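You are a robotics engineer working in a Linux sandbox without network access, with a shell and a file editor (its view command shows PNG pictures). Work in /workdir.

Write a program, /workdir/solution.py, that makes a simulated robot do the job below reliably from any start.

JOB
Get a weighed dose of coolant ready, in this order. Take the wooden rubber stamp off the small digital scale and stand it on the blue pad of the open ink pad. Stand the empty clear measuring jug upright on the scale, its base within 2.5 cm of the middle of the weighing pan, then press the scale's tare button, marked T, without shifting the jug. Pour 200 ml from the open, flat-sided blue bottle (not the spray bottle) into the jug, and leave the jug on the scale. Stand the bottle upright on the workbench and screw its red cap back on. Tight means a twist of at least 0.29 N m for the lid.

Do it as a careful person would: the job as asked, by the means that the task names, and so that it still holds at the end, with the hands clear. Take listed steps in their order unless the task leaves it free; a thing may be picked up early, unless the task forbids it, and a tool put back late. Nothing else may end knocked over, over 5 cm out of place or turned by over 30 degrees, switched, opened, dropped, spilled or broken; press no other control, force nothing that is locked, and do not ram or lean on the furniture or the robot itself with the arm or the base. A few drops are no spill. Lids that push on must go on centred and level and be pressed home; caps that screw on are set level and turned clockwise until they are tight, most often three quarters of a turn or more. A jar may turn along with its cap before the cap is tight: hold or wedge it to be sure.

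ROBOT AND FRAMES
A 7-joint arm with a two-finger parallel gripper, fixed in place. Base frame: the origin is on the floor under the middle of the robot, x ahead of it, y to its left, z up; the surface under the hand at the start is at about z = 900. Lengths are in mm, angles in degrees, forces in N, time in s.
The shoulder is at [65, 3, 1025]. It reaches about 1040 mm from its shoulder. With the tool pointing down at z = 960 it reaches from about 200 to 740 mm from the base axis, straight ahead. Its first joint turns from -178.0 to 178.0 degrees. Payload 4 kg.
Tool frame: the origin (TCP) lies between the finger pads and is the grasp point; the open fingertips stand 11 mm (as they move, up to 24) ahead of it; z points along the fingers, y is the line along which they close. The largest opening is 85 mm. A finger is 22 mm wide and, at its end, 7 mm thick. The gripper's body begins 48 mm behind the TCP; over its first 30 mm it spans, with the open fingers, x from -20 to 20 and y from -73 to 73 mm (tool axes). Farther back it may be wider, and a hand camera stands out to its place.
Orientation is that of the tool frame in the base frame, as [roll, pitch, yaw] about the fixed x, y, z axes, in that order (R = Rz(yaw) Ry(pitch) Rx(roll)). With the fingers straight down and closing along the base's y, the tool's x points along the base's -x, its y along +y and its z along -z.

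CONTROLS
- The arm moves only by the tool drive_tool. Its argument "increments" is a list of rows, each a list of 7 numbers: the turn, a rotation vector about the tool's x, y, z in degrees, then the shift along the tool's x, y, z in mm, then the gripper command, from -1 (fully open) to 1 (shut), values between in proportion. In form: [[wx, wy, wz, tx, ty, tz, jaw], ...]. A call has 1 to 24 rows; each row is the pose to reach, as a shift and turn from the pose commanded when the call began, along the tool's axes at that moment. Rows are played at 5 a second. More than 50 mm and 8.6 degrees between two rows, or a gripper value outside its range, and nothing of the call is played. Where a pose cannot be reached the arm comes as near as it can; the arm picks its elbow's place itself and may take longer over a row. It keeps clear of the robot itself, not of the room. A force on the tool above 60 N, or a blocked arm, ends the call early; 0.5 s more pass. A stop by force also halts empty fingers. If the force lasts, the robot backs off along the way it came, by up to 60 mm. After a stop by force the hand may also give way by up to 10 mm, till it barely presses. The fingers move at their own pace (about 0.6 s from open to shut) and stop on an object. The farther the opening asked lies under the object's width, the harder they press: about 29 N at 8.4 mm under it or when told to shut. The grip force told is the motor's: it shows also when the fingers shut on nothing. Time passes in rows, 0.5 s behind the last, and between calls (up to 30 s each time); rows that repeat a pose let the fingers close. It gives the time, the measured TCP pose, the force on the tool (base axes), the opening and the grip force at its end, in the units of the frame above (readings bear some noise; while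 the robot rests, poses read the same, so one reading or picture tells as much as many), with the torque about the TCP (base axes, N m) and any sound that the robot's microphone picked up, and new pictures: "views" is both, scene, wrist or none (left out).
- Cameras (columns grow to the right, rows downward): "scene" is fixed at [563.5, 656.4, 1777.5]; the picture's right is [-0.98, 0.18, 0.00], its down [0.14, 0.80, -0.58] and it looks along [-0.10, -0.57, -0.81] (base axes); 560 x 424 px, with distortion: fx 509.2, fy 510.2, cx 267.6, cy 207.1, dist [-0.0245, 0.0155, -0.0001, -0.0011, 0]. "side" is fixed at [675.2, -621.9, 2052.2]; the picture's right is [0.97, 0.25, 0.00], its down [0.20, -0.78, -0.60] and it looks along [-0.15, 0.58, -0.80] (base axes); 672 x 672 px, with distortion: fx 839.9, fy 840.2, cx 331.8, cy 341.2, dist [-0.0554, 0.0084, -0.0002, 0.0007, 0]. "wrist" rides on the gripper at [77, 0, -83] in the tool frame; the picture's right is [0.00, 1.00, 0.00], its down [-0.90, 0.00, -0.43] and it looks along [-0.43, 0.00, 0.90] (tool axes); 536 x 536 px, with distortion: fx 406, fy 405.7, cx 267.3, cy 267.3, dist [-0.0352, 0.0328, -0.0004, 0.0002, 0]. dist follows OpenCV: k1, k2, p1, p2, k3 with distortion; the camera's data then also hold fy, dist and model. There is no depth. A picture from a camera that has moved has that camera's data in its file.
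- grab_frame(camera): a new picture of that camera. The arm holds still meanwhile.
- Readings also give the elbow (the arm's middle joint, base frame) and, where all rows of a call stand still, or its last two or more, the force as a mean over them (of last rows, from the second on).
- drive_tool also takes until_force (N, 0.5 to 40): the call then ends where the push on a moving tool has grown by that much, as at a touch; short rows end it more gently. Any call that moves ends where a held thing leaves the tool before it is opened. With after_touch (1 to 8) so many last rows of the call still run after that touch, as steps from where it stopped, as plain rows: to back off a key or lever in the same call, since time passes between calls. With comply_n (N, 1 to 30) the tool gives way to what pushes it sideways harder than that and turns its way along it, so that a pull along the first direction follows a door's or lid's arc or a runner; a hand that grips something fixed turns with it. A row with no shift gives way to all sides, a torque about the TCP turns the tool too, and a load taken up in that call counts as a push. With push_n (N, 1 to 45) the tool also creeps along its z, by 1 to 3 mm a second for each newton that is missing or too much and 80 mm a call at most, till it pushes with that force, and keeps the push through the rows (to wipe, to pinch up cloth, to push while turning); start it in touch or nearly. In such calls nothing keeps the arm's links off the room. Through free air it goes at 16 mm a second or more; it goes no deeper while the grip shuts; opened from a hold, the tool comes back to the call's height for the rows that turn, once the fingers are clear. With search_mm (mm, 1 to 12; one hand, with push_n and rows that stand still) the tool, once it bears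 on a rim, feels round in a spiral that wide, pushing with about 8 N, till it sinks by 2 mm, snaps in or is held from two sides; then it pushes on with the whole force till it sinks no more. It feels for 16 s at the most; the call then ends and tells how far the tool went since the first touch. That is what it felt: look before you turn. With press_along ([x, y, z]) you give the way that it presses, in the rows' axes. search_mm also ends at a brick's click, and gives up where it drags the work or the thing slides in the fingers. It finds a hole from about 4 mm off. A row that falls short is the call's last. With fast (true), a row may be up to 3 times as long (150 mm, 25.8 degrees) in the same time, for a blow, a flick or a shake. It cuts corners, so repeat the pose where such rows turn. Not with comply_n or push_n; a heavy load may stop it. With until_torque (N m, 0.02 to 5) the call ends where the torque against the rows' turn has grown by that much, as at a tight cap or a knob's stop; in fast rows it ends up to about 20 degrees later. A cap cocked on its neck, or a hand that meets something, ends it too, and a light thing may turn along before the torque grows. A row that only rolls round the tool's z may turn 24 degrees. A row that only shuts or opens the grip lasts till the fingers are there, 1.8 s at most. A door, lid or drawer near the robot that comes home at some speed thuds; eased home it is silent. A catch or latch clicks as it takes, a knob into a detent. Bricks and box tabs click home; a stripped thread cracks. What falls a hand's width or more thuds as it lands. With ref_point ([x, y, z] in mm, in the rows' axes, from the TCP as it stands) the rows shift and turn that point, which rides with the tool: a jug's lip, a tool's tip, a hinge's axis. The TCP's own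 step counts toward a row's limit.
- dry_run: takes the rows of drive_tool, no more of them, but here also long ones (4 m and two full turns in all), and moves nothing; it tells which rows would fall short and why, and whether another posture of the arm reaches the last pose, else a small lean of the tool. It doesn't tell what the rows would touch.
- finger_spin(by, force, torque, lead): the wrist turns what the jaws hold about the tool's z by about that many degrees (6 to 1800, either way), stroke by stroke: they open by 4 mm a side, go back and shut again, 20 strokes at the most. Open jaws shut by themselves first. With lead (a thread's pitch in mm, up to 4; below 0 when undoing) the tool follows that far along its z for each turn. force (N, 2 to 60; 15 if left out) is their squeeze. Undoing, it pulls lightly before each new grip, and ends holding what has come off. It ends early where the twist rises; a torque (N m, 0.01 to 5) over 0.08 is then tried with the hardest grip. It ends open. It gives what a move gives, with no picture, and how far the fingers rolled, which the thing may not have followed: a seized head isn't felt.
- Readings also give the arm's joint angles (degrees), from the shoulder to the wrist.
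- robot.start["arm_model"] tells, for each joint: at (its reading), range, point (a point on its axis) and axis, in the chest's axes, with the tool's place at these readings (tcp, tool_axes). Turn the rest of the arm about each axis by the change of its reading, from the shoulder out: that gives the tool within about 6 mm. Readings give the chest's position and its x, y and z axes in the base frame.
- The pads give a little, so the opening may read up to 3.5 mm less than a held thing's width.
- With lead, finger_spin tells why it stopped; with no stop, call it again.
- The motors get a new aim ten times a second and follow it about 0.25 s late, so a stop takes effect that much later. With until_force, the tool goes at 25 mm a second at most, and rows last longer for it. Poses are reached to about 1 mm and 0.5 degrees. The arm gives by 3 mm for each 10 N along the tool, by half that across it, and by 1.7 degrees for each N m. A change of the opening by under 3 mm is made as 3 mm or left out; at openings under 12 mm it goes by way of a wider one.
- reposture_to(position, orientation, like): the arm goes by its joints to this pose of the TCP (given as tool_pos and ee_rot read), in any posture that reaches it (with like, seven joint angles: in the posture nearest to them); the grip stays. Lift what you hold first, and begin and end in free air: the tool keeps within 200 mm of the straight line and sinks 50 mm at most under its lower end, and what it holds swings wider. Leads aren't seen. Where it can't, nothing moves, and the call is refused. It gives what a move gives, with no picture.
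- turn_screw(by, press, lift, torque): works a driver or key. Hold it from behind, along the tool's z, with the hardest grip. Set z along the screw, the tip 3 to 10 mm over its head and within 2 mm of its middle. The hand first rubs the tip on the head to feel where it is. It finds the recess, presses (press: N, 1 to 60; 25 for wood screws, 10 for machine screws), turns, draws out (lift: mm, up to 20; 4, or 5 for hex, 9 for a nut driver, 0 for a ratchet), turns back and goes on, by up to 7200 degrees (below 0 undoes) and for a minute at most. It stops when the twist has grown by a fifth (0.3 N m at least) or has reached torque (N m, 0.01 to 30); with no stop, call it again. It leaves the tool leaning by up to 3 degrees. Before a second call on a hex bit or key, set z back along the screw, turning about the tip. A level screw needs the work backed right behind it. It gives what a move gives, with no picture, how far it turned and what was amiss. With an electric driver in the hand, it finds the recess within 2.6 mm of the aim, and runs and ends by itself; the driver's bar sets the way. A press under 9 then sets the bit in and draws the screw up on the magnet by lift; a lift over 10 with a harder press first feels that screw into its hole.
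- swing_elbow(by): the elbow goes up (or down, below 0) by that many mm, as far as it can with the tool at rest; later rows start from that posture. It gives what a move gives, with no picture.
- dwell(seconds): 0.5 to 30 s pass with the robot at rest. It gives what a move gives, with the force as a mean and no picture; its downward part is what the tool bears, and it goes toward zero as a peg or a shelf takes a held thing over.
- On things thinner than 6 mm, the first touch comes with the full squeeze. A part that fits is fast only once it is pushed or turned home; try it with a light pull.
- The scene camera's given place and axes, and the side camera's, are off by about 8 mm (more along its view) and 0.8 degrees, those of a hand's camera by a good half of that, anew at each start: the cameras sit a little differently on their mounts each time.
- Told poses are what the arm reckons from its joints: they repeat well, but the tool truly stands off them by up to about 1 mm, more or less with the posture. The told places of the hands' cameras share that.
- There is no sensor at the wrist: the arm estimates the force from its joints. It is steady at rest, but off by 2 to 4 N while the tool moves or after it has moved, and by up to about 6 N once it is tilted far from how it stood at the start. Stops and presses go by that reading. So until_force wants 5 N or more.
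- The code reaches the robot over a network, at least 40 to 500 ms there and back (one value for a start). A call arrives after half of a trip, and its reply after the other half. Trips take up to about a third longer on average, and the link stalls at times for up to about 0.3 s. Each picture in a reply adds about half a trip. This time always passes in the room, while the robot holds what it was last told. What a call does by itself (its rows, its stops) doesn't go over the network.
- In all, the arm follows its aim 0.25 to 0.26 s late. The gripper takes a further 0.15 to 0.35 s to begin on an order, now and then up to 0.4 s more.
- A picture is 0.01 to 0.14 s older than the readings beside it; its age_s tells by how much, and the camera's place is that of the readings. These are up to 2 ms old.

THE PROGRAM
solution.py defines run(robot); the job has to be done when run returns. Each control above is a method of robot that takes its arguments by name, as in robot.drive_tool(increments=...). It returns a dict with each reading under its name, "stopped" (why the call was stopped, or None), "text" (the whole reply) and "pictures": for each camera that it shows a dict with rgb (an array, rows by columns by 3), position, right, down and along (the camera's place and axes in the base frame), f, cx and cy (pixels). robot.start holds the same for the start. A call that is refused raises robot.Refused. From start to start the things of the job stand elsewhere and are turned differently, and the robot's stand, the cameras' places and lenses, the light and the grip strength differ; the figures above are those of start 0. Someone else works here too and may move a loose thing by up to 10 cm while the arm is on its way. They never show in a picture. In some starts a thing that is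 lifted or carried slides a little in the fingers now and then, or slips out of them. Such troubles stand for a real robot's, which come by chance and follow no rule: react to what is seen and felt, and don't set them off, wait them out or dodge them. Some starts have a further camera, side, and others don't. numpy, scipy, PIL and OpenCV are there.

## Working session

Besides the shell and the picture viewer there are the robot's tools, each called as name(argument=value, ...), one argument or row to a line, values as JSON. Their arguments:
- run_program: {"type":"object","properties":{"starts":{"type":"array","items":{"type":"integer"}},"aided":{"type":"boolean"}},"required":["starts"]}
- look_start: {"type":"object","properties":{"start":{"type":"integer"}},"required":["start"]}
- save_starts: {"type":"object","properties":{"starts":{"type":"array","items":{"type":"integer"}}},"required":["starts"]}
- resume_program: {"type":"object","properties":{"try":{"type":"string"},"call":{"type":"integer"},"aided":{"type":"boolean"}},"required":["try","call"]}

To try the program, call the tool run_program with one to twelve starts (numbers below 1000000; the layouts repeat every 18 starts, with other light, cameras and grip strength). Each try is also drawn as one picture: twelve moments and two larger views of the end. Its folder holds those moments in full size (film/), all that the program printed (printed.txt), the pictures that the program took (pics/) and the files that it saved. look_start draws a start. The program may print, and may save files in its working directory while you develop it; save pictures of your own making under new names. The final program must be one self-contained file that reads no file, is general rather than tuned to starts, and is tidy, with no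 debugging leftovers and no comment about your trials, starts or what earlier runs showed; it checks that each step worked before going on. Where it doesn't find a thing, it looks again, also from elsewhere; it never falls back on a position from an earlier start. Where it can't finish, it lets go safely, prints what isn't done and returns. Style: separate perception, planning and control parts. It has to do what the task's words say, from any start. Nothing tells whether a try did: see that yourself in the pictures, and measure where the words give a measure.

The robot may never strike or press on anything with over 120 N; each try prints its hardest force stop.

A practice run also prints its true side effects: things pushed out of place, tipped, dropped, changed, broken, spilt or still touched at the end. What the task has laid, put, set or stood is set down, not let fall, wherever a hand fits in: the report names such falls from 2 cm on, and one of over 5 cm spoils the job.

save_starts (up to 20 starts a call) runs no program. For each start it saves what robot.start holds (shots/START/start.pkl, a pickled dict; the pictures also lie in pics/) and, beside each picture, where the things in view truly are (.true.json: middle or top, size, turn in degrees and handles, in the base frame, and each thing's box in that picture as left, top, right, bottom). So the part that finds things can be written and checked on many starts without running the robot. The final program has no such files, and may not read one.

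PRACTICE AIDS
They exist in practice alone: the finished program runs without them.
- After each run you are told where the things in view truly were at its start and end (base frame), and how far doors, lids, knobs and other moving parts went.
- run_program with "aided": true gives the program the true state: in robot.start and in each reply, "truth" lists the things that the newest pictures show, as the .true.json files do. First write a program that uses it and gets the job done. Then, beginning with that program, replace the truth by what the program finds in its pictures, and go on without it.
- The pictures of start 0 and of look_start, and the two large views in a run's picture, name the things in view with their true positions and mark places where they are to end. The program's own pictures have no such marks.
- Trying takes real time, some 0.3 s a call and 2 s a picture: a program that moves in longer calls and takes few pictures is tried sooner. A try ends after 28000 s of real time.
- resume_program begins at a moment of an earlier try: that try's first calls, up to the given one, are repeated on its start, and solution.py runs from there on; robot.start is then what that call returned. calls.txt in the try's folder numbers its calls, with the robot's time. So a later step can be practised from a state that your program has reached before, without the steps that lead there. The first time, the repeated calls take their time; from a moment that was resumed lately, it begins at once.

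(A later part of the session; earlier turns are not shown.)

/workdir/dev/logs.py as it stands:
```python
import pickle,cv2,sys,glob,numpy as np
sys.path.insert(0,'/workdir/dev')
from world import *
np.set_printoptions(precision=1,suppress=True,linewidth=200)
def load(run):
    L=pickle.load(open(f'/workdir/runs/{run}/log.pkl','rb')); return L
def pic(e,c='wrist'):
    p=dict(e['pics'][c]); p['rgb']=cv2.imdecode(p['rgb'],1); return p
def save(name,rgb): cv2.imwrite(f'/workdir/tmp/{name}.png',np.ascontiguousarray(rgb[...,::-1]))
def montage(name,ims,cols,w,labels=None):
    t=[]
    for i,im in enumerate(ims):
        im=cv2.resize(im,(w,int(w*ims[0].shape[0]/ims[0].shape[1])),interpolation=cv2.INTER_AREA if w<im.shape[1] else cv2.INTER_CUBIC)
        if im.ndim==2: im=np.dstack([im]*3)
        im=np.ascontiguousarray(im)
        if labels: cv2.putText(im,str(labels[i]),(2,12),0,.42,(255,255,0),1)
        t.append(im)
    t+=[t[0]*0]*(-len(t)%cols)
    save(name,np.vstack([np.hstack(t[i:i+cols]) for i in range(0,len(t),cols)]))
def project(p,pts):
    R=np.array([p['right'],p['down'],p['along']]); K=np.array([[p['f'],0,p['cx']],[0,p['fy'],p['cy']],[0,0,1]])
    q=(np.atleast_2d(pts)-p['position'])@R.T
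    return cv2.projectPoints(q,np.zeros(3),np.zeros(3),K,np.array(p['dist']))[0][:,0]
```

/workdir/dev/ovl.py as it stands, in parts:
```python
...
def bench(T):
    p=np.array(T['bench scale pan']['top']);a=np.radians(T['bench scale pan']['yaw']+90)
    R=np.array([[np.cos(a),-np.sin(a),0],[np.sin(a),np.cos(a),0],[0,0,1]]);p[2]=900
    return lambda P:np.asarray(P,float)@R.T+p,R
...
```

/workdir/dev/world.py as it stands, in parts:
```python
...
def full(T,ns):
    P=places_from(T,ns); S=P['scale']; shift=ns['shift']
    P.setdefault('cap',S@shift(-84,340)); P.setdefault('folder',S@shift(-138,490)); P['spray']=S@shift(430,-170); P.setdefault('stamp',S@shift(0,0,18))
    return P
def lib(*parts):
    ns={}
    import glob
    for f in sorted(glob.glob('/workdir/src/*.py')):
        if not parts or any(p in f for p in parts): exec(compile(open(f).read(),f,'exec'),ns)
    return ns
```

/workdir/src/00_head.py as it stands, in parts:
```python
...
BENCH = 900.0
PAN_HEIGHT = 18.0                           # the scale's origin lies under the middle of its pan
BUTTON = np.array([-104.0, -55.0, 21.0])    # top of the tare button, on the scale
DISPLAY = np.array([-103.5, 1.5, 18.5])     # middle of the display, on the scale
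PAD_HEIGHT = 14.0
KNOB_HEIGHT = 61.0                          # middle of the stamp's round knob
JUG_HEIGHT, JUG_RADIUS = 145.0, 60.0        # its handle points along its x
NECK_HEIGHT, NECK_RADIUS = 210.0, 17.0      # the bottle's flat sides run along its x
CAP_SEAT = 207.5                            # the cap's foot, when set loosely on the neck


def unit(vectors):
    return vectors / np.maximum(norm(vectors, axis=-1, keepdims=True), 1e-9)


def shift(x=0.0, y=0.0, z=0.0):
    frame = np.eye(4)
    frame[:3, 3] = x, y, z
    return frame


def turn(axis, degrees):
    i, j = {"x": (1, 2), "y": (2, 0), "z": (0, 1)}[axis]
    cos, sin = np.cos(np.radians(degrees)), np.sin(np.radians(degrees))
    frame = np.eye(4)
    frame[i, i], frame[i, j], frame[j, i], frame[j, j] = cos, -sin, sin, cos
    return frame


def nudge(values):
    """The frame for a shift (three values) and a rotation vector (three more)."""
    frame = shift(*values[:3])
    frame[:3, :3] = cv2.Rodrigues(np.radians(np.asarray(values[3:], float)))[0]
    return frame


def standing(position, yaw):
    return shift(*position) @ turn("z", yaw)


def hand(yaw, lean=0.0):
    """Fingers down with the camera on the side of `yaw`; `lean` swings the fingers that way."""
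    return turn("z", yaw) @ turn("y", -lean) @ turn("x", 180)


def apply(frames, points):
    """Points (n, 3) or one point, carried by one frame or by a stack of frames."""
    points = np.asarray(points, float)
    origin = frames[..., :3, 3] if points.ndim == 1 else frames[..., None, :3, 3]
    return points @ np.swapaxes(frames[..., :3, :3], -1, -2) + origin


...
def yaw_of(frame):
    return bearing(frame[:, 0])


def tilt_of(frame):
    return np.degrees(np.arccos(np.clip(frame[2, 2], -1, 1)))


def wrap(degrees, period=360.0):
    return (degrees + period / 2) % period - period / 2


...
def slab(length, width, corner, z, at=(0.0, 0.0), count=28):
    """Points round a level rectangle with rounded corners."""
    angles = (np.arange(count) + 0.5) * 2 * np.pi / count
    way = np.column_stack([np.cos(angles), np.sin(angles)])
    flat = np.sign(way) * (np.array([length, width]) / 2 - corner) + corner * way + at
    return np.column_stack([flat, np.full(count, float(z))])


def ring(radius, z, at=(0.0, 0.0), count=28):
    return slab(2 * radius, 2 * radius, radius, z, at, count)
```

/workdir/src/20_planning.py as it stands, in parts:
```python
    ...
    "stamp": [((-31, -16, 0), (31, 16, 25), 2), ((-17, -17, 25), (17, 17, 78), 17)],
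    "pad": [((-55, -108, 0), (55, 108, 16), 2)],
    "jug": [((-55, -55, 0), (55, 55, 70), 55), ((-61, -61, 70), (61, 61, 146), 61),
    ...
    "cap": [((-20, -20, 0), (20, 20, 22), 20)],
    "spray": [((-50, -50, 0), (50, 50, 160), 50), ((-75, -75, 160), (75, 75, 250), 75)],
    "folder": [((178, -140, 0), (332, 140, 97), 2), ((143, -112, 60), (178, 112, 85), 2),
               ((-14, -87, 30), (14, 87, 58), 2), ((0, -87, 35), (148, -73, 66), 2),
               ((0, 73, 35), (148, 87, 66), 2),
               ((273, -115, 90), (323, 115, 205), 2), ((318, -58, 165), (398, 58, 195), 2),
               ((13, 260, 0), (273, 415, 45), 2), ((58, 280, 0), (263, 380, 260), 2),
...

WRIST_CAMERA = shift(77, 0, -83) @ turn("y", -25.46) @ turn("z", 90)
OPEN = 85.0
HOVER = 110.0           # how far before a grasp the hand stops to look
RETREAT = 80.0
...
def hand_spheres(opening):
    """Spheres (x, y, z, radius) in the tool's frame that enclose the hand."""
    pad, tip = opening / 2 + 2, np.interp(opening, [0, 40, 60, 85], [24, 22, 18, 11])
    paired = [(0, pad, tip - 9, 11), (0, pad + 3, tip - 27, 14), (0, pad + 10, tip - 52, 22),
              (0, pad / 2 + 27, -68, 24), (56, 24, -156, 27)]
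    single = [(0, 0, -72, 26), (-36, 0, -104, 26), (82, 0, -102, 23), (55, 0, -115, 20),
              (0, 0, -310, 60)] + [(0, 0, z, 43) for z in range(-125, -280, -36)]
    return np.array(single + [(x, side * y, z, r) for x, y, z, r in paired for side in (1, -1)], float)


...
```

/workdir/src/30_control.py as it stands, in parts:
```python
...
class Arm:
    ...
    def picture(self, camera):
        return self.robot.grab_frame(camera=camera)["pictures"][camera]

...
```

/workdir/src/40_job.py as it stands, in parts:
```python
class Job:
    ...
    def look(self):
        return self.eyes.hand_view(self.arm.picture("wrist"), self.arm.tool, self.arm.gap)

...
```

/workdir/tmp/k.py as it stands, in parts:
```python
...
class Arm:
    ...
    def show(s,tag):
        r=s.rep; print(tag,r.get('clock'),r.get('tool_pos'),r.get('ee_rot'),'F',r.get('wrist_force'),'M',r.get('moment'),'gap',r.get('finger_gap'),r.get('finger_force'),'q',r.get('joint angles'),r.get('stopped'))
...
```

View /workdir/tmp/m.png

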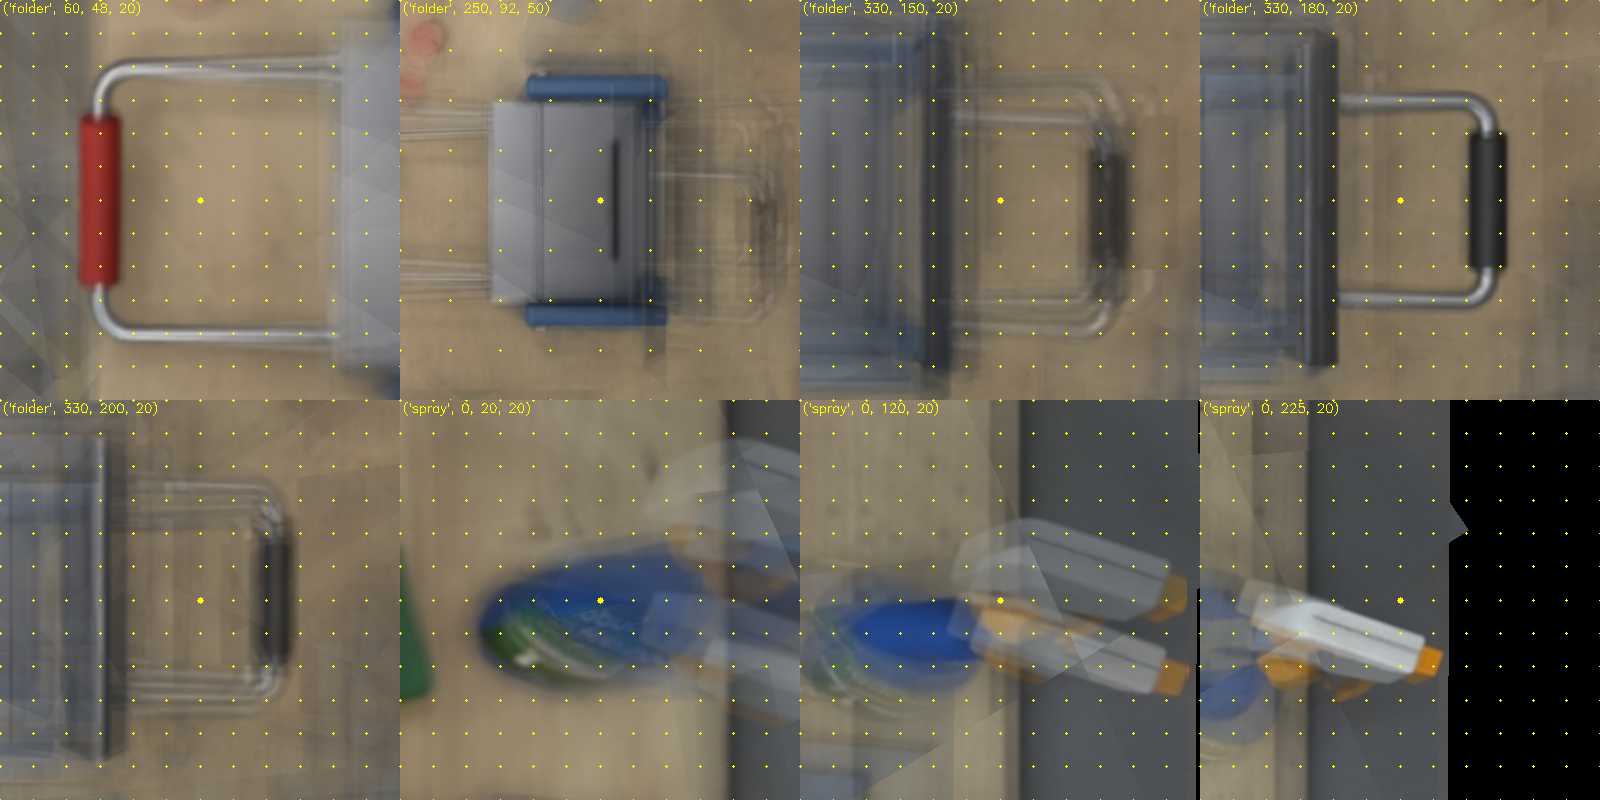

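```bash
cd /workdir && cat > src/10_perception.py <<'E'
# ======================================================================================
# Perception
# ======================================================================================

# The tones of a picture are its lightness, warmth and greenness, as logarithms and with the
# bench's wood at zero. A cue weighs them so that a thing stands out from what lies round it.
# LINE is the cue for edges that may show light or dark, as those of clear things do.
GREY, DARK, BLUE, BROWN, RED, LINE = (0, -8, 0), (-3, 0, 0), (0, -3, 0), (0, 6, 0), (0, 0, -6), ()

# How a thing looks. `body` lists convex parts, whose joint outline shows by `cue`, and `marks`
# lists further outlines (cue, points). The points `probes` have tones between the two `tones`.
# After a turn by `period` the thing looks the same.
Looks = namedtuple("Looks", "cue body marks probes tones period")


def loft(*sections):
    return [np.vstack(pair) for pair in zip(sections, sections[1:])]


def ball(radius, z):
    return np.vstack([ring(radius * np.cos(angle), z + radius * np.sin(angle)) for angle in np.linspace(-1.4, 1.4, 11)])


BLUISH, REDDISH = ((-4, -4, -0.6), (0.5, -0.62, 0.12)), ((-4, 0.15, -2), (0.4, 3, -0.22))
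WOODEN = ((-0.6, -0.14, -0.08), (0.5, 0.2, 0.08))
LOOKS = {
    "scale": Looks(GREY, loft(*(slab(218, 167, 18, z, (-16.5, 0)) for z in (10, PAN_HEIGHT))),
                   [(DARK, ring(9.25, 20, BUTTON[:2])), (LINE, slab(25, 61, 0.5, DISPLAY[2], DISPLAY[:2]))],
                   ring(62, PAN_HEIGHT), ((-1, -0.6, -0.15), (1.2, -0.14, 0.05)), 360),
    "stamp": Looks(BROWN, [*loft(slab(60, 30, 2, 4), slab(60, 30, 2, 22)), *loft(ring(10, 22), ring(8, 50)),
                           ball(16.5, KNOB_HEIGHT)],
                   [], ring(9, KNOB_HEIGHT), ((-1.8, 0.14, -0.2), (0.6, 1.2, 0.08)), 180),
    "pad": Looks(DARK, loft(*(slab(110, 144, 3, z, (0, 36)) for z in (0, 11))), [(BLUE, slab(96, 58, 1, PAD_HEIGHT))],
                 slab(80, 46, 20, PAD_HEIGHT), BLUISH, 360),
    "jug": Looks(LINE, loft(ring(50, 0), ring(58.5, JUG_HEIGHT)),
                 [(LINE, ring(58.5, JUG_HEIGHT)), (LINE, ring(48.3, 4)), (LINE, slab(36, 22, 2, 134, (76, 0)))],
                 ring(35, 70), ((-0.9, -0.45, -0.1), (0.8, 0.05, 0.08)), 360),
    "bottle": Looks(BLUE, loft(slab(116, 57, 20, 6), slab(116, 57, 20, 140), slab(108, 52, 20, 157),
                               slab(80, 47, 20, 171), slab(62, 43, 20, 187), ring(17.5, 198), ring(17, 209.5)),
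                    [(LINE, ring(17, 209.5))], slab(70, 24, 12, 168), BLUISH, 180),
    "cap": Looks(RED, [np.vstack([ring(20, 0), ring(20, 19), ring(18.3, 21.5)])], [], ring(9, 20), REDDISH, 0),
    "spray": Looks(BLUE, loft(slab(80, 52, 24, 5), slab(80, 52, 24, 85), ring(14, 170)), [],
                   ring(10, 140), BLUISH, 180),
    "folder": Looks(RED, [apply(shift(z=46) @ turn("x", 90), np.vstack([ring(12, -51), ring(12, 51)]))],
                    [(BLUE, slab(140, 21, 4, 90, (248, y))) for y in (-114.5, 114.5)],
                    ring(7, 50), REDDISH, 360),
}


class View:
    """A picture, with the frame of the camera that took it."""

    def __init__(self, picture):
        self.frame = shift(*picture["position"])
        axes = np.column_stack([picture["right"], picture["down"], picture["along"]])
        self.frame[:3, :3] = Rotation.from_matrix(axes).as_matrix()
        self.told = self.frame
        self.focus = np.array([picture["f"], picture.get("fy", picture["f"])])
        self.centre = np.array([picture["cx"], picture["cy"]])
        self.bulge = picture.get("dist", (0, 0))[:2]
        red, green, blue = cv2.split(np.log(picture["rgb"] + np.float32(6)))
        self.tones = cv2.merge([green, red - blue, green - (red + blue) / 2])
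        self.clear = np.ones_like(green)        # 0 where the hand or its load is in the way

    def _swell(self, flat):
        square = np.minimum(flat[..., :1] ** 2 + flat[..., 1:] ** 2, 1)
        return 1 + square * (self.bulge[0] + square * self.bulge[1])

    def project(self, points):
        local = apply(inv(self.frame), points)
        flat = local[..., :2] / np.maximum(local[..., 2:], 10)
        return (self.centre + self.focus * flat * self._swell(flat)).astype(np.float32)

    def rays(self, pixels):
        """The directions, in the camera's axes, in which these pixels look."""
        flat = (pixels - self.centre) / self.focus
        return np.pad(flat / self._swell(flat / self._swell(flat)), ((0, 0), (0, 1)), constant_values=1)

    def mm_per_pixel(self, point):
        return norm(point - self.frame[:3, 3]) / self.focus[0]

    def shows(self, tones):
        """1 where the picture is clear and has tones between these two."""
        low, high = np.float32(tones)
        return self.clear * (cv2.inRange(cv2.blur(self.tones, (3, 3)), low, high) > 0)

    def hide(self, points):
        cv2.fillConvexPoly(self.clear, cv2.convexHull(self.project(points)).astype(np.int32), 0)

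    def outline(self, part):
        """Points along the outline of a convex part, and its outward normals in the picture."""
        corners = part[cv2.convexHull(self.project(part), returnPoints=False)[:, 0]]
        corners = np.vstack([corners, corners[:1]])
        run = np.append(0, np.cumsum(norm(np.diff(corners, axis=0), axis=1)))
        stops = np.linspace(0, run[-1], int(3.5 * np.sqrt(run[-1])), endpoint=False)
        points, ahead = (np.column_stack([np.interp(stops + lead, run, column) for column in corners.T])
                         for lead in (0, 0.5))
        return points, unit(self.project(ahead) - self.project(points))[:, ::-1] * [1, -1]

    def edges(self, looks, frame):
        """The edges (cue, points, normals) that a thing at this frame would show."""
        parts = [apply(frame, part) for part in looks.body]
        points, normals = (np.vstack(pieces) for pieces in zip(*map(self.outline, parts)))
        if len(parts) > 1:
            cover = np.zeros_like(self.clear)
            for part in parts:
                cv2.fillConvexPoly(cover, cv2.convexHull(self.project(part)).round().astype(np.int32), 1)
            outer = sample(cover, self.project(points) + 2.5 * normals) < 0.5
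            points, normals = points[outer], normals[outer]
        return [(looks.cue, points, normals)] + [(cue, *self.outline(apply(frame, mark))) for cue, mark in looks.marks]


def sample(image, pixels):
    """The values of an image at these pixels; 0 outside it."""
    grid = np.float32(pixels).reshape(len(pixels), -1, 2)
    return cv2.remap(image, grid, None, cv2.INTER_LINEAR).reshape(pixels.shape[:-1] + image.shape[2:])


def level_grid(middle, reach, step):
    """A square of level points about a point."""
    steps = np.arange(-round(reach / step), round(reach / step) + 1) * step
    return np.stack(np.meshgrid(steps, steps, [0], indexing="ij"), -1)[:, :, 0] + middle


class Matcher:
    """Fits the edges of one thing to some views."""

    COARSE = 8.0

    def __init__(self, looks, views):
        self.looks, self.views = looks, views
        self.radius = norm(np.vstack(looks.body + [mark for _, mark in looks.marks])[:, :2], axis=1).max()
        self._fields = {}

    def _field(self, view, cue, blur):
        """At each pixel, the step in a cue, or for LINE the doubled direction across any line."""
        if (view, cue, blur) not in self._fields:
            image = cv2.transform(view.tones, np.float32([cue or (1, 0.5, 0)]))
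            image = cv2.GaussianBlur(image, (0, 0), blur if cue else 1)
            x, y = (cv2.Sobel(image, -1, *order, scale=0.125) for order in ((1, 0), (0, 1)))
            if cue:
                field = cv2.merge([x, y]) * np.float32(2.5 * np.hypot(blur, 1.3))
            else:
                strength = cv2.GaussianBlur(x * x + y * y, (0, 0), 1.5) + 0.012 ** 2
                field = cv2.GaussianBlur(cv2.merge([x * x - y * y, 2 * x * y]) / strength[..., None], (0, 0), blur)
            self._fields[view, cue, blur] = field
        return self._fields[view, cue, blur]

    def _views_of(self, frame):
        middle = apply(frame, self.looks.probes.mean(0))
        return [view for view in self.views if np.abs(view.project(middle) - view.centre).max()
                < view.centre[0] + self.radius / view.mm_per_pixel(middle)]

    def scores(self, frame, moves, step):
        """How well the edges fit, up to 1, after each of some small moves of a frame."""
        total, count = np.zeros(len(moves)), np.full(len(moves), 6.0)
        for view in self._views_of(frame):
            blur = 2.0 ** np.clip(np.round(np.log2(0.5 * step / view.mm_per_pixel(frame[:3, 3]))), 0, 3)
            for cue, points, normals in view.edges(self.looks, frame):
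                pixels = view.project(apply(moves, points))
                x, y = normals.T
                facing = normals if cue else np.column_stack([x * x - y * y, 2 * x * y])
                answer = np.einsum("mni,ni->mn", sample(self._field(view, cue, blur), pixels), facing)
                seen = sample(view.clear, pixels)
                total += (seen * (answer / (1 + np.abs(answer)) if cue else answer)).sum(1)
                count += seen.sum(1)
        return total / count

    def tone_share(self, points):
        """For each set of probe points, the share that has the thing's tones."""
        hits, seen = 0, np.full(len(points), 3.0)
        for view in self.views:
            pixels = view.project(points)
            hits, seen = hits + sample(view.shows(self.looks.tones), pixels).sum(1), seen + sample(view.clear, pixels).sum(1)
        return hits / seen

    def refine(self, frame, steps=(4, 2, 1, 0.4), plane=None):
        """The best fit near a frame, and its score. It moves in the x-y plane of `plane`."""
        for step in steps:
            pivot = shift(*frame[:3, 3]) if plane is None else plane
            turns = [0] if plane is None and not self.looks.period and tilt_of(frame) < 45 else range(-2, 3)
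            moves = pivot @ np.array([shift(x * step, y * step) @ turn("z", angle * step * 70 / self.radius)
                                      for x in range(-2, 3) for y in range(-2, 3) for angle in turns]) @ inv(pivot)
            scores = self.scores(frame, moves, step)
            frame = moves[scores.argmax()] @ frame
        return frame, scores.max()

    def _best_turn(self, frame, period):
        turned = [shift(*frame[:3, 3]) @ turn("z", angle) @ shift(*-frame[:3, 3]) @ frame
                  for angle in range(0, period or 1, 6)]
        return max(turned, key=lambda candidate: self.scores(candidate, np.eye(4)[None], 4)[0])

    def search(self, spots, attitude):
        """The best fits, with their scores, of a thing in this attitude at any of the spots."""
        period = self.looks.period if tilt_of(attitude) < 45 else 360
        yaws = range(0, period, 15) if period and self.looks.cue else [0]
        tiles = np.unique(spots // 200, axis=0, return_inverse=True)[1].ravel()
        scores = np.zeros((len(spots), len(yaws)))
        for tile, (column, yaw) in itertools.product(set(tiles), enumerate(yaws)):
            middle = spots[tiles == tile].mean(0)
            moves = np.array([shift(*spot - middle) for spot in spots[tiles == tile]])
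            scores[tiles == tile, column] = self.scores(standing(middle, yaw) @ attitude, moves, self.COARSE)
        fits = []
        while len(fits) < 6 and scores.max(initial=0) > 0:
            row, column = np.unravel_index(scores.argmax(), scores.shape)
            scores[norm(spots - spots[row], axis=1) < 20] = 0
            rough, _ = self.refine(standing(spots[row], yaws[column]) @ attitude, (6, 3))
            fits.append(self.refine(self._best_turn(rough, period)))
        return sorted(fits, key=lambda fit: -fit[1])


def wood_tones(views):
    """The tones of the bench: the warmer half of all that is light and neither red nor green."""
    tones = np.vstack([view.tones[::4, ::4].reshape(-1, 3) for view in views])
    tones = tones[(tones[:, 0] > 4.3) & (np.abs(tones[:, 1] - 0.2) < 0.5) & (np.abs(tones[:, 2] - 0.03) < 0.12)]
    warmth = np.uint8(250 * (tones[:, 1] + 0.3))
    return np.median(tones[warmth > cv2.threshold(warmth, 0, 1, cv2.THRESH_OTSU)[0]], 0)


def match_grain(views, reach):
    """Pairs of pixels, in two views each, that show the same mark in the bench's wood."""
    woods = [view.shows(WOODEN) for view in views]

    def patch(i, spot, half):
        pixels = views[i].project(level_grid(spot, half, 1))
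        light = sample(views[i].tones, pixels)[..., 0]
        return cv2.GaussianBlur(light, (0, 0), 1.2) - cv2.GaussianBlur(light, (0, 0), 5)

    for i, view in enumerate(views):
        inner = cv2.erode(woods[i], np.ones((27, 27)), borderValue=0).astype(np.uint8)
        light = cv2.GaussianBlur(view.tones[..., 0], (0, 0), 1.5)
        corners = cv2.goodFeaturesToTrack(light, 60, 0.02, 14, mask=inner, blockSize=9)
        for pixel in [] if corners is None else corners:
            spot = on_bench(view.frame, view.rays(pixel))[0]
            for j in range(len(views)):
                if j != i and sample(woods[j], views[j].project(spot + ring(18, 0))).mean() > 0.95:
                    likeness = cv2.matchTemplate(patch(j, spot, 16 + reach), patch(i, spot, 16), cv2.TM_CCOEFF_NORMED)
                    _, best, _, (y, x) = cv2.minMaxLoc(cv2.resize(likeness, None, None, 5, 5, cv2.INTER_CUBIC))
                    if best > 0.8:
                        offset = (np.array([x, y]) - 2) / 5 - reach
                        yield i, pixel[0], j, views[j].project(spot + np.append(offset, 0))


def on_bench(frames, rays):
    """Where rays, given in their cameras' axes, meet the bench."""
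    ways = (frames[..., :3, :3] @ rays[..., None])[..., 0]
    return frames[..., :3, 3] + ways * ((BENCH - frames[..., 2, 3]) / ways[..., 2])[..., None]


class Eyes:
    """Finds the things in the pictures of the hand's camera."""

    LEAST_SCORE = {"scale": 0.35, "stamp": 0.35, "pad": 0.35, "jug": 0.17, "bottle": 0.35, "cap": 0.35,
                   "spray": 0.15, "folder": 0.25}

    def __init__(self):
        self.wood = None
        self.mount = np.eye(4)      # the hand's camera, in the frame in which it is said to be
        self.overviews = []

    def hand_view(self, picture, gap, load=None):
        """`load` holds points, in the tool's frame, round a thing in the hand."""
        view = View(picture)
        view.frame = view.told @ self.mount
        view.tones -= 0 if self.wood is None else self.wood
        tool = view.told @ inv(WRIST_CAMERA)
        for part in finger_parts(gap) + ([] if load is None else [load]):
            view.hide(apply(tool, part))
        return view

    def take_in(self, pictures):
        """Learn the tones of the wood, and keep these pictures of the open hand as the overviews."""
        self.wood = wood_tones([View(picture) for picture in pictures])
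        self.overviews = [self.hand_view(picture, OPEN) for picture in pictures]

    def calibrate(self):
        """Find how the camera really sits on the hand, from the wood's grain in the overviews."""
        views, offset = self.overviews, np.zeros(6)
        told = np.array([view.told for view in views])
        for reach in (22, 4):
            pairs = [(i, views[i].rays(a[None])[0], j, views[j].rays(b[None])[0]) for i, a, j, b in match_grain(views, reach)]
            if len(pairs) < 12:
                return False
            first, first_rays, second, second_rays = map(np.array, zip(*pairs))

            def misses(values):
                frames = told @ nudge(values)
                gaps = on_bench(frames[first], first_rays) - on_bench(frames[second], second_rays)
                return np.append(gaps[:, :2], 0.5 * values / [4, 4, 7, 0.3, 0.3, 0.3])

            offset = least_squares(misses, offset, loss="soft_l1", f_scale=0.4).x
            self.mount = nudge(offset)
            self.info = offset, len(pairs), np.median(np.abs(misses(offset)))
            for view in views:
                view.frame = view.told @ self.mount
        return True

    def _accepts(self, name, matcher, frame, score):
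        return score > self.LEAST_SCORE[name] and matcher.tone_share(apply(frame, matcher.looks.probes)[None])[0] > 0.3

    def fit(self, name, views, guess):
        """The frame of a thing that stands about at the guess, or None."""
        matcher = Matcher(LOOKS[name], views)
        frame, score = matcher.refine(guess)
        return frame if self._accepts(name, matcher, frame, score) else None

    def search(self, name, views, middle, reach, attitude=np.eye(4)):
        looks = LOOKS[name]
        matcher = Matcher(looks, views)
        spots = level_grid(middle, reach, matcher.COARSE).reshape(-1, 3)
        probes = apply(attitude, looks.probes)
        probes = ring(norm(probes[:, :2], axis=1).mean(), probes[:, 2].mean(), count=8)
        shares = np.concatenate([matcher.tone_share(chunk[:, None] + probes) for chunk in np.array_split(spots, 3)])
        return matcher.search(spots[shares > 0.75 * max(shares.max(), 0.3)], attitude)


E
python - <<'E'
p='/workdir/src/00_head.py'; s=open(p).read()
s=s.replace('''CAP_SEAT = 207.5                            # the cap's foot, when set loosely on the neck
''','''CAP_SEAT = 207.5                            # the cap's foot, when set loosely on the neck
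OPEN = 85.0                                 # the hand's widest opening
''')
s+='''WRIST_CAMERA = shift(77, 0, -83) @ turn("y", -25.46) @ turn("z", 90)     # in the tool's frame


def fingertip_reach(opening):
    return np.interp(opening, [0, 40, 60, OPEN], [24, 22, 18, 11])


def finger_parts(opening):
    """Convex parts, in the tool's frame, that enclose the fingers with a little to spare."""
    pad, tip = opening / 2, fingertip_reach(opening)
    sections = [(13, pad - 2, pad + 9, tip + 2), (14, pad - 2, pad + 15, tip - 38),
                (21, pad - 8, pad + 30, tip - 48), (24, 0, pad / 2 + 52, -62)]
    corners = [np.array([(x * half, y, z) for x in (1, -1) for y in (inner, outer)]) for half, inner, outer, z in sections]
    return [np.vstack(pair) * [1, side, 1] for pair in zip(corners, corners[1:]) for side in (1, -1)]


'''
open(p,'w').write(s)
p='/workdir/src/20_planning.py'; s=open(p).read()
s=s.replace('''WRIST_CAMERA = shift(77, 0, -83) @ turn("y", -25.46) @ turn("z", 90)
OPEN = 85.0
''','')
s=s.replace("np.interp(opening, [0, 40, 60, 85], [24, 22, 18, 11])","fingertip_reach(opening)")
s=s.replace('''"pad": [((-55, -108, 0), (55, 108, 16), 2)],''','''"pad": [((-55, -36, 0), (55, 108, 16), 2)],''')
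s=s.replace('''[((-50, -50, 0), (50, 50, 160), 50), ((-75, -75, 160), (75, 75, 250), 75)]''','''[((-48, -48, 0), (48, 48, 160), 48), ((-72, -72, 160), (72, 72, 245), 72)]''')
s=s.replace("((178, -140, 0), (332, 140, 97), 2), ((143, -112, 60), (178, 112, 85), 2)","((176, -133, 0), (326, 133, 97), 2), ((140, -106, 60), (178, 106, 85), 2)")
s=s.replace("((273, -115, 90), (323, 115, 205), 2), ((318, -58, 165), (398, 58, 195), 2)","((258, -106, 90), (312, 106, 202), 2), ((300, -68, 165), (396, 68, 195), 2)")
open(p,'w').write(s)
E
sed -i 's/S@shift(430,-170)/S@shift(390,-154)/' dev/world.py
cat > tmp/t4.py <<'E'
import sys,time; sys.path.insert(0,'/workdir/dev')
from logs import *
ns=lib(); globals().update({k:v for k,v in ns.items() if k not in('load',)}); np.set_printoptions(precision=2)
ims=[]
for s in range(1,7):
    L=load(f'012_start{s}'); ey=Eyes(); t=time.time()
    ey.take_in([pic(e) for i,e in enumerate(L) if ('survey' in e['where'] and e['pics']) or i==0]); ok=ey.calibrate()
    print(s,ey.wood,ok,ey.info,np.load(f'/workdir/tmp/cal{s}.npy')[:6],round(time.time()-t,1))
    P=full(L[17]['T'],ns)
    for name in LOOKS:
        t=time.time(); r=ey.search(name,ey.overviews,(300,0,918 if name=='stamp' else 900),900)
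        print('   ',name,[(round(float(sc),2),int(norm((f-P[name])[:3,3])),round(wrap(yaw_of(f)-yaw_of(P[name]),LOOKS[name].period or 1))) for f,sc in r],(r[0][0]-P[name])[:2,3] if r else None,round(time.time()-t,1))
    if s in(2,3):
        for g in (85,65,42,0):
            e=[e for e in L if 'wrist' in e['pics'] and abs(e['rep']['finger_gap']-g)<2][-1 if g<85 else 1]; p=pic(e); v=ey.hand_view(p,g); im=p['rgb'].copy(); im[cv2.morphologyEx(v.clear,cv2.MORPH_GRADIENT,np.ones((3,3)))>0]=(255,0,0); ims.append(im[250:])
montage('m',ims,4,360)
E
python tmp/t4.py
```

```text
1 [4.96 0.2  0.06] True (array([ 2.47,  2.  ,  8.1 ,  0.15, -0.2 ,  0.26]), 848, np.float64(0.35558942904594915)) [ 1.5   2.25  7.54  0.19 -0.11  0.3 ] 2.2
    scale [(0.32, 745, 90), (0.31, 804, 0), (0.31, 804, 0), (0.31, 733, -179), (0.28, 598, 0), (0.25, 723, 1)] [-331.  668.] 6.1
    stamp [(0.09, 345, 86), (0.08, 336, -82), (0.08, 335, -82)] [ 108.  -328.4] 0.8
    pad [(0.09, 983, 52), (0.07, 1051, 90), (0.07, 1027, -115), (0.07, 1016, 46), (0.07, 1046, -101), (0.07, 1026, 38)] [-874.  -451.2] 1.0
    jug [(0.7, 3, 1), (0.32, 714, 63), (0.29, 417, -118), (0.29, 367, -83), (0.26, 649, 25), (0.25, 1055, 13)] [-3.  -0.4] 2.4
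    bottle [(0.15, 2, 83), (0.07, 886, -60), (0.07, 783, 82), (0.05, 810, 64), (0.05, 841, 66), (0.05, 901, -63)] [1.8 1. ] 1.1
    cap [] None 0.2
    spray [(0.14, 605, -86), (0.07, 882, -7), (0.07, 882, -7), (0.07, 965, 38), (0.06, 844, -13), (0.05, 922, 29)] [-460.   394.4] 0.8
    folder [(0.19, 18, 90), (0.19, 18, 90), (0.17, 13, 91), (0.06, 144, 45)] [  1.6 -18.6] 1.7
2 [5.04 0.21 0.04] True (array([-2.  , -1.18,  7.03,  0.07,  0.27, -0.44]), 661, np.float64(0.40478109967816067)) [-2.26 -1.28  7.57  0.06  0.29 -0.48] 1.8
    scale [(0.35, 1096, 0), (0.35, 1096, 0), (0.23, 1217, 92), (0.21, 1238, 1), (0.21, 1250, -90), (0.19, 835, -180)] [-262.4 1065. ] 8.4
    stamp [(0.19, 298, 57), (0.14, 332, 79), (0.1, 312, -24), (0.09, 288, -40)] [-120.8 -273.4] 0.6
    pad [] None 0.6
    jug [(0.42, 1, 2), (0.3, 516, 4), (0.24, 255, -134), (0.23, 698, 177), (0.2, 326, 123), (0.2, 409, 45)] [-1.1 -0.5] 2.7
    bottle [(0.08, 0, 75)] [ 0.6 -0.6] 1.1
    cap [] None 0.3
    spray [(0.15, 46, 42)] [14.12 44.67] 0.5
    folder [(0.16, 49, 177), (0.13, 31, -179), (0.08, 18, -64), (0.06, 22, -106), (0.03, 157, -116)] [16.4 46.8] 2.5
3 [4.94 0.33 0.04] True (array([-3.8 ,  4.27, -6.97,  0.34,  0.23, -0.11]), 611, np.float64(0.3737780567970219)) [-4.48  4.35 -6.72  0.35  0.29 -0.11] 1.7
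    scale [(0.38, 647, 91), (0.32, 645, 90), (0.32, 697, 0), (0.32, 638, -178), (0.31, 702, 0), (0.24, 625, 0)] [-532.8  368.4] 5.9
    stamp [(0.11, 340, 57), (0.09, 283, 39), (0.06, 342, -57)] [ 156.4 -302.4] 0.7
    pad [(0.13, 1059, -98), (0.13, 1058, -98), (0.13, 1059, -98), (0.13, 1059, -98), (0.07, 1097, -95), (0.05, 1078, 100)] [-809.4 -683.4] 0.7
    jug [(0.65, 2, 2), (0.31, 560, 13), (0.26, 700, 20), (0.24, 409, 86), (0.23, 327, 0), (0.22, 668, -13)] [-2.6  1.4] 2.4
    bottle [(0.09, 955, -56), (0.08, 942, -63), (0.07, 951, 88), (0.07, 965, -32), (0.07, 1001, 51), (0.07, 953, 80)] [-469.  -832.4] 0.9
    cap [] None 0.2
    spray [(0.2, 991, -45), (0.14, 973, -30), (0.06, 498, -25), (0.06, 985, 43), (0.06, 972, 1), (0.05, 960, -29)] [-869.2 -477.4] 0.7
    folder [(0.25, 28, 92), (0.24, 5, 90), (0.22, 5, 90), (0.06, 147, 28)] [ 4. 28.] 1.3
4 [5.02 0.45 0.04] True (array([ 2.75,  4.25,  9.71, -0.03,  0.26, -0.12]), 536, np.float64(0.530120425093088)) [4.12 4.76 9.22 0.07 0.16 0.08] 1.4
    scale [(0.3, 936, 93), (0.3, 936, 93), (0.3, 857, 92), (0.3, 881, 92), (0.29, 982, 92), (0.29, 908, 92)] [-472.8 -808.4] 7.1
    stamp [(0.19, 329, 76), (0.19, 303, 29), (0.13, 289, 80), (0.12, 293, -7), (0.07, 321, 61), (0.06, 253, 21)] [314.  -99.6] 0.7
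    pad [(0.22, 1192, -47), (0.18, 1088, -135), (0.14, 1128, -49), (0.12, 1152, -138), (0.12, 1127, 41), (0.09, 1108, 42)] [ -317. -1150.] 1.0
    jug [(0.63, 3, 0), (0.34, 395, 102), (0.32, 525, -172), (0.31, 525, 107), (0.3, 417, 45), (0.27, 495, 39)] [-3.7  1.3] 2.1
    bottle [(0.18, 998, -28), (0.16, 884, -68), (0.15, 1010, -83), (0.13, 996, 29), (0.12, 950, 27), (0.12, 962, -11)] [-150.4 -987.6] 0.8
    cap [] None 0.2
    spray [(0.21, 1139, -1), (0.14, 1116, -7), (0.12, 1198, 2), (0.12, 503, 86), (0.09, 1049, -66), (0.04, 1064, 74)] [-648.67 -936.88] 0.7
    folder [(0.14, 29, -172), (0.11, 37, 171), (0.07, 3, -75), (0.07, 3, -75)] [ -7.  -28.6] 1.4
5 [4.88 0.38 0.04] True (array([-1.92,  0.55,  5.16, -0.24, -0.1 ,  0.36]), 683, np.float64(0.3611762928301232)) [-2.28  0.19  5.63 -0.25 -0.05  0.38] 1.6
    scale [(0.46, 993, 1), (0.33, 1447, -90), (0.24, 459, 90), (0.23, 601, 4), (0.18, 1271, -180), (0.18, 1249, -180)] [-311.4  943. ] 9.2
    stamp [(0.2, 325, 79), (0.11, 324, 55), (0.08, 291, 79), (0.07, 291, 88), (0.06, 267, 86), (0.06, 301, 6)] [  97. -311.] 0.9
    pad [(0.17, 961, -154), (0.15, 904, -23), (0.15, 934, 156), (0.15, 900, -23), (0.12, 894, -113), (0.12, 903, -113)] [-898.4 -342.6] 0.7
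    jug [(0.69, 1, 0), (0.27, 393, 27), (0.24, 697, -2), (0.24, 660, 82), (0.24, 679, 30), (0.24, 413, -25)] [-1.6  0.6] 2.5
    bottle [(0.09, 511, -33), (0.08, 3, 55), (0.07, 527, -69), (0.07, 492, 25), (0.05, 560, 21), (0.03, 478, -10)] [-314.8 -403.4] 1.0
    cap [] None 0.2
    spray [(0.09, 761, 47), (0.09, 761, 47), (0.09, 698, -37), (0.09, 756, -67), (0.08, 328, 69), (0.05, 792, -75)] [-759.  -63.] 0.6
    folder [(0.07, 53, -104), (0.04, 154, 48)] [ -1.4 -53.4] 1.2
6 [4.86 0.35 0.06] True (array([ 1.69, -1.47, -3.14,  0.21,  0.05,  0.04]), 475, np.float64(0.3959501317285685)) [ 1.26 -1.59 -3.03  0.21  0.1   0.04] 1.5
    scale [(0.3, 1019, 95), (0.29, 919, 91), (0.29, 843, -103), (0.28, 1048, 2), (0.25, 704, -98), (0.23, 1058, -90)] [-582.2 -837.2] 8.1
    stamp [(0.11, 288, -18), (0.1, 307, 76), (0.1, 329, 76), (0.07, 255, 12), (0.07, 228, -49), (0.06, 299, -4)] [ 259. -126.] 1.1
    pad [(0.21, 1069, -44), (0.19, 1052, 46), (0.19, 1051, 46), (0.19, 1051, 46), (0.16, 1041, -48), (0.1, 1007, -49)] [-435.6 -976.4] 1.0
    jug [(0.55, 1, -1), (0.42, 702, 49), (0.42, 705, 32), (0.42, 705, -43), (0.28, 657, 33), (0.28, 602, -73)] [-0.5  1.3] 2.2
    bottle [(0.15, 808, -43), (0.14, 742, 4), (0.13, 851, 12), (0.11, 720, -42), (0.11, 780, 6), (0.1, 822, -3)] [-151.  -794.4] 0.9
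    cap [] None 0.3
    spray [(0.25, 1125, -2), (0.18, 1013, 79), (0.17, 1029, 78), (0.17, 1082, 75), (0.16, 1012, 78), (0.05, 1035, 74)] [-649.67 -918.88] 0.7
    folder [(0.13, 19, -1), (0.06, 47, 155), (0.04, 17, -99), (0.04, 17, -99)] [  5.6 -19.2] 1.7
```

View /workdir/tmp/m.png

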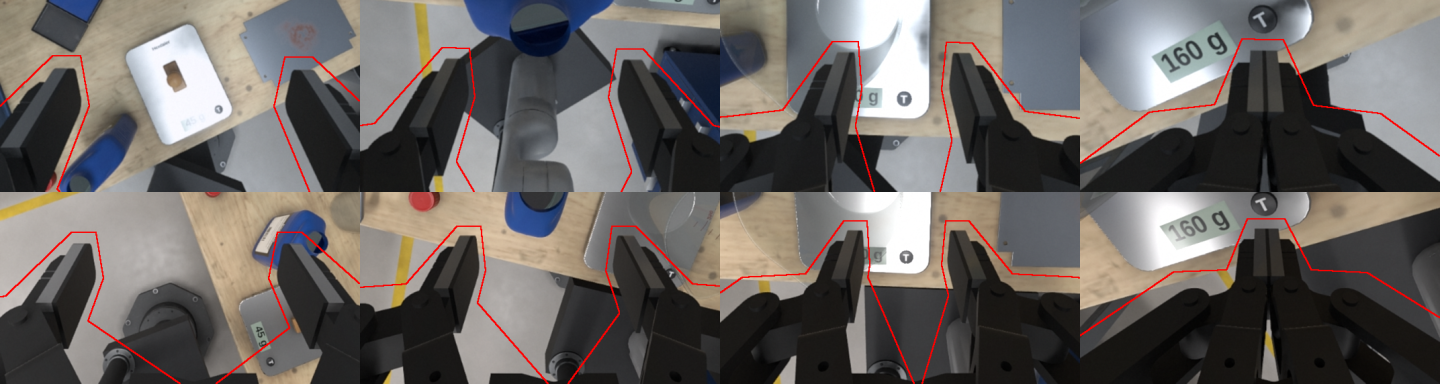

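```bash
cd /workdir && python - <<'E'
p='/workdir/src/10_perception.py'; s=open(p).read()
s=s.replace("np.float32(2.5 * np.hypot(blur, 1.3))","np.float32(-2.5 * np.hypot(blur, 1.3))")
s=s.replace('"""At each pixel, the step in a cue, or','"""At each pixel, the drop in a cue, or')
open(p,'w').write(s)
p='/workdir/src/00_head.py'; s=open(p).read()
s=s.replace("""    sections = [(13, pad - 2, pad + 9, tip + 2), (14, pad - 2, pad + 15, tip - 38),
                (21, pad - 8, pad + 30, tip - 48), (24, 0, pad / 2 + 52, -62)]""","""    sections = [(13, pad - 2.5, pad + 9, tip + 2), (14, pad - 2.5, pad + 15, tip - 38),
                (21, pad - 5, pad + 27, tip - 50), (22, pad / 2 - 4, pad / 2 + 52, -66)]""")
open(p,'w').write(s)
E
sed -i 's/for f,sc in r\]/for f,sc in r[:5]]/; s/print(s,ey.wood.*/print(s)/' tmp/t4.py; python tmp/t4.py
```

```text
1
    scale [(0.66, 2, 0), (0.39, 36, -180), (0.37, 697, -90), (0.34, 248, 0), (0.34, 248, 0)] [-2.  0.] 6.7
    stamp [(0.62, 1, 1), (0.25, 312, -14), (0.23, 381, -14), (0.18, 307, 81), (0.17, 337, 87)] [-1.6  0. ] 1.2
    pad [(0.62, 1, 0), (0.62, 1, 0), (0.29, 28, -90), (0.25, 1180, -44), (0.25, 1161, 43)] [-1.  -0.6] 1.2
    jug [(0.7, 3, 1), (0.32, 714, 63), (0.29, 417, -116), (0.29, 367, -62), (0.26, 649, 25)] [-3.  -0.4] 2.4
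    bottle [(0.6, 1, 1), (0.6, 1, 1), (0.29, 950, -4), (0.26, 949, -27), (0.25, 935, -10)] [-1.  -0.4] 1.3
    cap [(0.59, 2, 0), (0.3, 130, 0), (0.3, 130, 0), (0.2, 189, 0)] [-2.   0.4] 0.3
    spray [(0.39, 11, 12), (0.35, 141, 19), (0.35, 1011, 49), (0.3, 20, -45), (0.23, 668, 10)] [11.   2.4] 0.9
    folder [(0.53, 2, 0), (0.53, 2, 0), (0.27, 23, -178), (0.09, 152, -155)] [-2.  0.] 1.6
2
    scale [(0.61, 0, 0), (0.43, 807, -179), (0.36, 602, 91), (0.35, 1092, 1), (0.34, 615, -180)] [0. 0.] 8.0
    stamp [(0.6, 0, 0), (0.35, 311, -13), (0.35, 311, -13), (0.33, 358, -2), (0.25, 341, -75)] [ 0.4 -0.4] 0.7
    pad [(0.62, 2, 1), (0.62, 2, 1), (0.62, 2, 1), (0.28, 24, -90), (0.24, 368, 164)] [ 2.6 -1.4] 1.7
    jug [(0.41, 1, 2), (0.3, 516, 4), (0.25, 255, -129), (0.23, 698, -179), (0.2, 326, 123)] [-1.1 -0.5] 2.2
    bottle [(0.57, 0, 0), (0.57, 0, 0), (0.57, 0, 0), (0.57, 0, 0), (0.19, 32, 66)] [ 0.6 -0.4] 2.4
    cap [(0.53, 0, 0), (0.25, 182, 0), (0.25, 182, 0), (0.17, 128, 0)] [ 0.4 -0.4] 0.4
    spray [(0.37, 18, -69), (0.37, 18, -66), (0.25, 549, -61), (0.23, 570, -27), (0.19, 814, 19)] [ 3.92 18.27] 1.1
    folder [(0.41, 1, 0), (0.41, 1, 0), (0.18, 29, 178), (0.07, 150, -158)] [-0.4 -1. ] 2.2
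3
    scale [(0.66, 2, 0), (0.38, 35, -180), (0.36, 629, -90), (0.36, 629, -90), (0.35, 632, -90)] [-2.  2.] 6.4
    stamp [(0.67, 2, 0), (0.28, 359, -8), (0.28, 359, -8), (0.27, 327, -53), (0.26, 321, 84)] [-1.4  1.6] 1.0
    pad [(0.62, 1, 0), (0.62, 1, 0), (0.23, 1186, 32), (0.22, 1197, -56), (0.18, 1127, 117)] [-0.4  1. ] 0.9
    jug [(0.65, 2, 2), (0.31, 560, 13), (0.26, 700, 20), (0.24, 409, 86), (0.23, 327, 0)] [-2.6  1.4] 2.2
    bottle [(0.65, 1, 0), (0.65, 1, 0), (0.31, 1050, 89), (0.3, 1076, -47), (0.29, 1063, -2)] [-0.6  1.6] 1.6
    cap [(0.65, 2, 0), (0.3, 204, 0), (0.24, 142, 0)] [-1.   2.4] 0.3
    spray [(0.36, 18, 0), (0.34, 18, -1), (0.33, 1096, 38), (0.27, 1068, 38), (0.26, 516, -22)] [-18.8   1.2] 0.9
    folder [(0.49, 4, 0), (0.49, 5, 0), (0.49, 3, 1), (0.11, 161, 120)] [-1.6  4. ] 1.2
4
    scale [(0.67, 2, 1), (0.43, 776, 90), (0.43, 776, 90), (0.41, 645, 90), (0.41, 759, 91)] [0.  2.4] 8.2
    stamp [(0.74, 2, 1), (0.31, 346, 87), (0.29, 300, -5), (0.25, 318, -27), (0.21, 300, -25)] [0.  2.6] 0.8
    pad [(0.56, 5, 0), (0.25, 1208, -42), (0.25, 28, 89), (0.23, 32, 94), (0.21, 1122, -51)] [-1.6  5.6] 1.3
    jug [(0.63, 3, 0), (0.34, 395, 102), (0.32, 524, -173), (0.31, 525, 43), (0.3, 417, 45)] [-3.7  1.3] 1.9
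    bottle [(0.65, 2, 1), (0.65, 2, 1), (0.25, 29, 76), (0.22, 1011, 82), (0.18, 959, 25)] [-1.  2.] 1.6
    cap [(0.61, 1, 0), (0.26, 190, 0), (0.23, 146, 0), (0.23, 146, 0)] [-1.4  0.6] 0.3
    spray [(0.35, 521, -81), (0.29, 480, 80), (0.27, 1103, 89), (0.26, 472, 25), (0.26, 1073, 87)] [-515.27   77.12] 0.8
    folder [(0.65, 1, -180), (0.65, 1, -180), (0.65, 1, -179), (0.65, 1, -179)] [-1.4  0. ] 1.5
5
    scale [(0.7, 0, 0), (0.37, 35, -180), (0.32, 610, 90), (0.32, 607, 90), (0.27, 284, 90)] [-0.6  0. ] 9.7
    stamp [(0.74, 0, 0), (0.22, 306, -21), (0.21, 334, 77), (0.2, 306, 80), (0.16, 272, -86)] [-0.4  0. ] 1.0
    pad [(0.63, 1, 0), (0.31, 875, -25), (0.29, 931, 65), (0.26, 902, 155), (0.24, 937, 157)] [0.6 1.4] 0.8
    jug [(0.69, 1, 0), (0.27, 393, 27), (0.24, 697, -2), (0.24, 660, 82), (0.24, 679, 30)] [-1.6  0.6] 2.4
    bottle [(0.53, 1, 0), (0.53, 1, 0), (0.14, 516, 23), (0.12, 558, -88), (0.1, 523, 39)] [1.  0.6] 1.1
    cap [(0.62, 0, 0)] [-0.4  0. ] 0.2
    spray [(0.26, 540, 18), (0.25, 520, 14), (0.23, 525, -89), (0.23, 262, 34), (0.22, 543, 61)] [-422.4  337.4] 0.9
    folder [(0.36, 9, 179), (0.12, 175, 150)] [ 0.4 -9.2] 1.0
6
    scale [(0.68, 1, 1), (0.43, 602, 90), (0.43, 602, 90), (0.42, 604, 90), (0.35, 33, -180)] [0. 1.] 8.2
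    stamp [(0.71, 1, 0), (0.25, 304, -18), (0.25, 304, -17), (0.22, 339, 86), (0.2, 305, 81)] [0.6 1.4] 1.0
    pad [(0.57, 1, 0), (0.31, 24, -90), (0.29, 1078, 49), (0.26, 26, 90), (0.2, 1049, 37)] [1.6 1. ] 1.5
    jug [(0.55, 1, -1), (0.42, 701, 47), (0.42, 706, 22), (0.42, 705, 97), (0.28, 657, 33)] [-0.5  1.3] 2.1
    bottle [(0.63, 0, -1), (0.29, 840, 59), (0.29, 806, -28), (0.28, 802, -28), (0.23, 807, -38)] [0.6 0.6] 1.3
    cap [(0.59, 1, 0), (0.24, 187, 0), (0.24, 187, 0), (0.22, 154, 0)] [0. 1.] 0.3
    spray [(0.26, 505, -60), (0.26, 1058, -55), (0.26, 1059, -52), (0.25, 490, 38), (0.24, 550, -76)] [-499.67  -73.48] 0.9
    folder [(0.63, 1, -180), (0.63, 1, -180), (0.63, 1, -180), (0.63, 1, -180)] [0. 1.] 1.7
```

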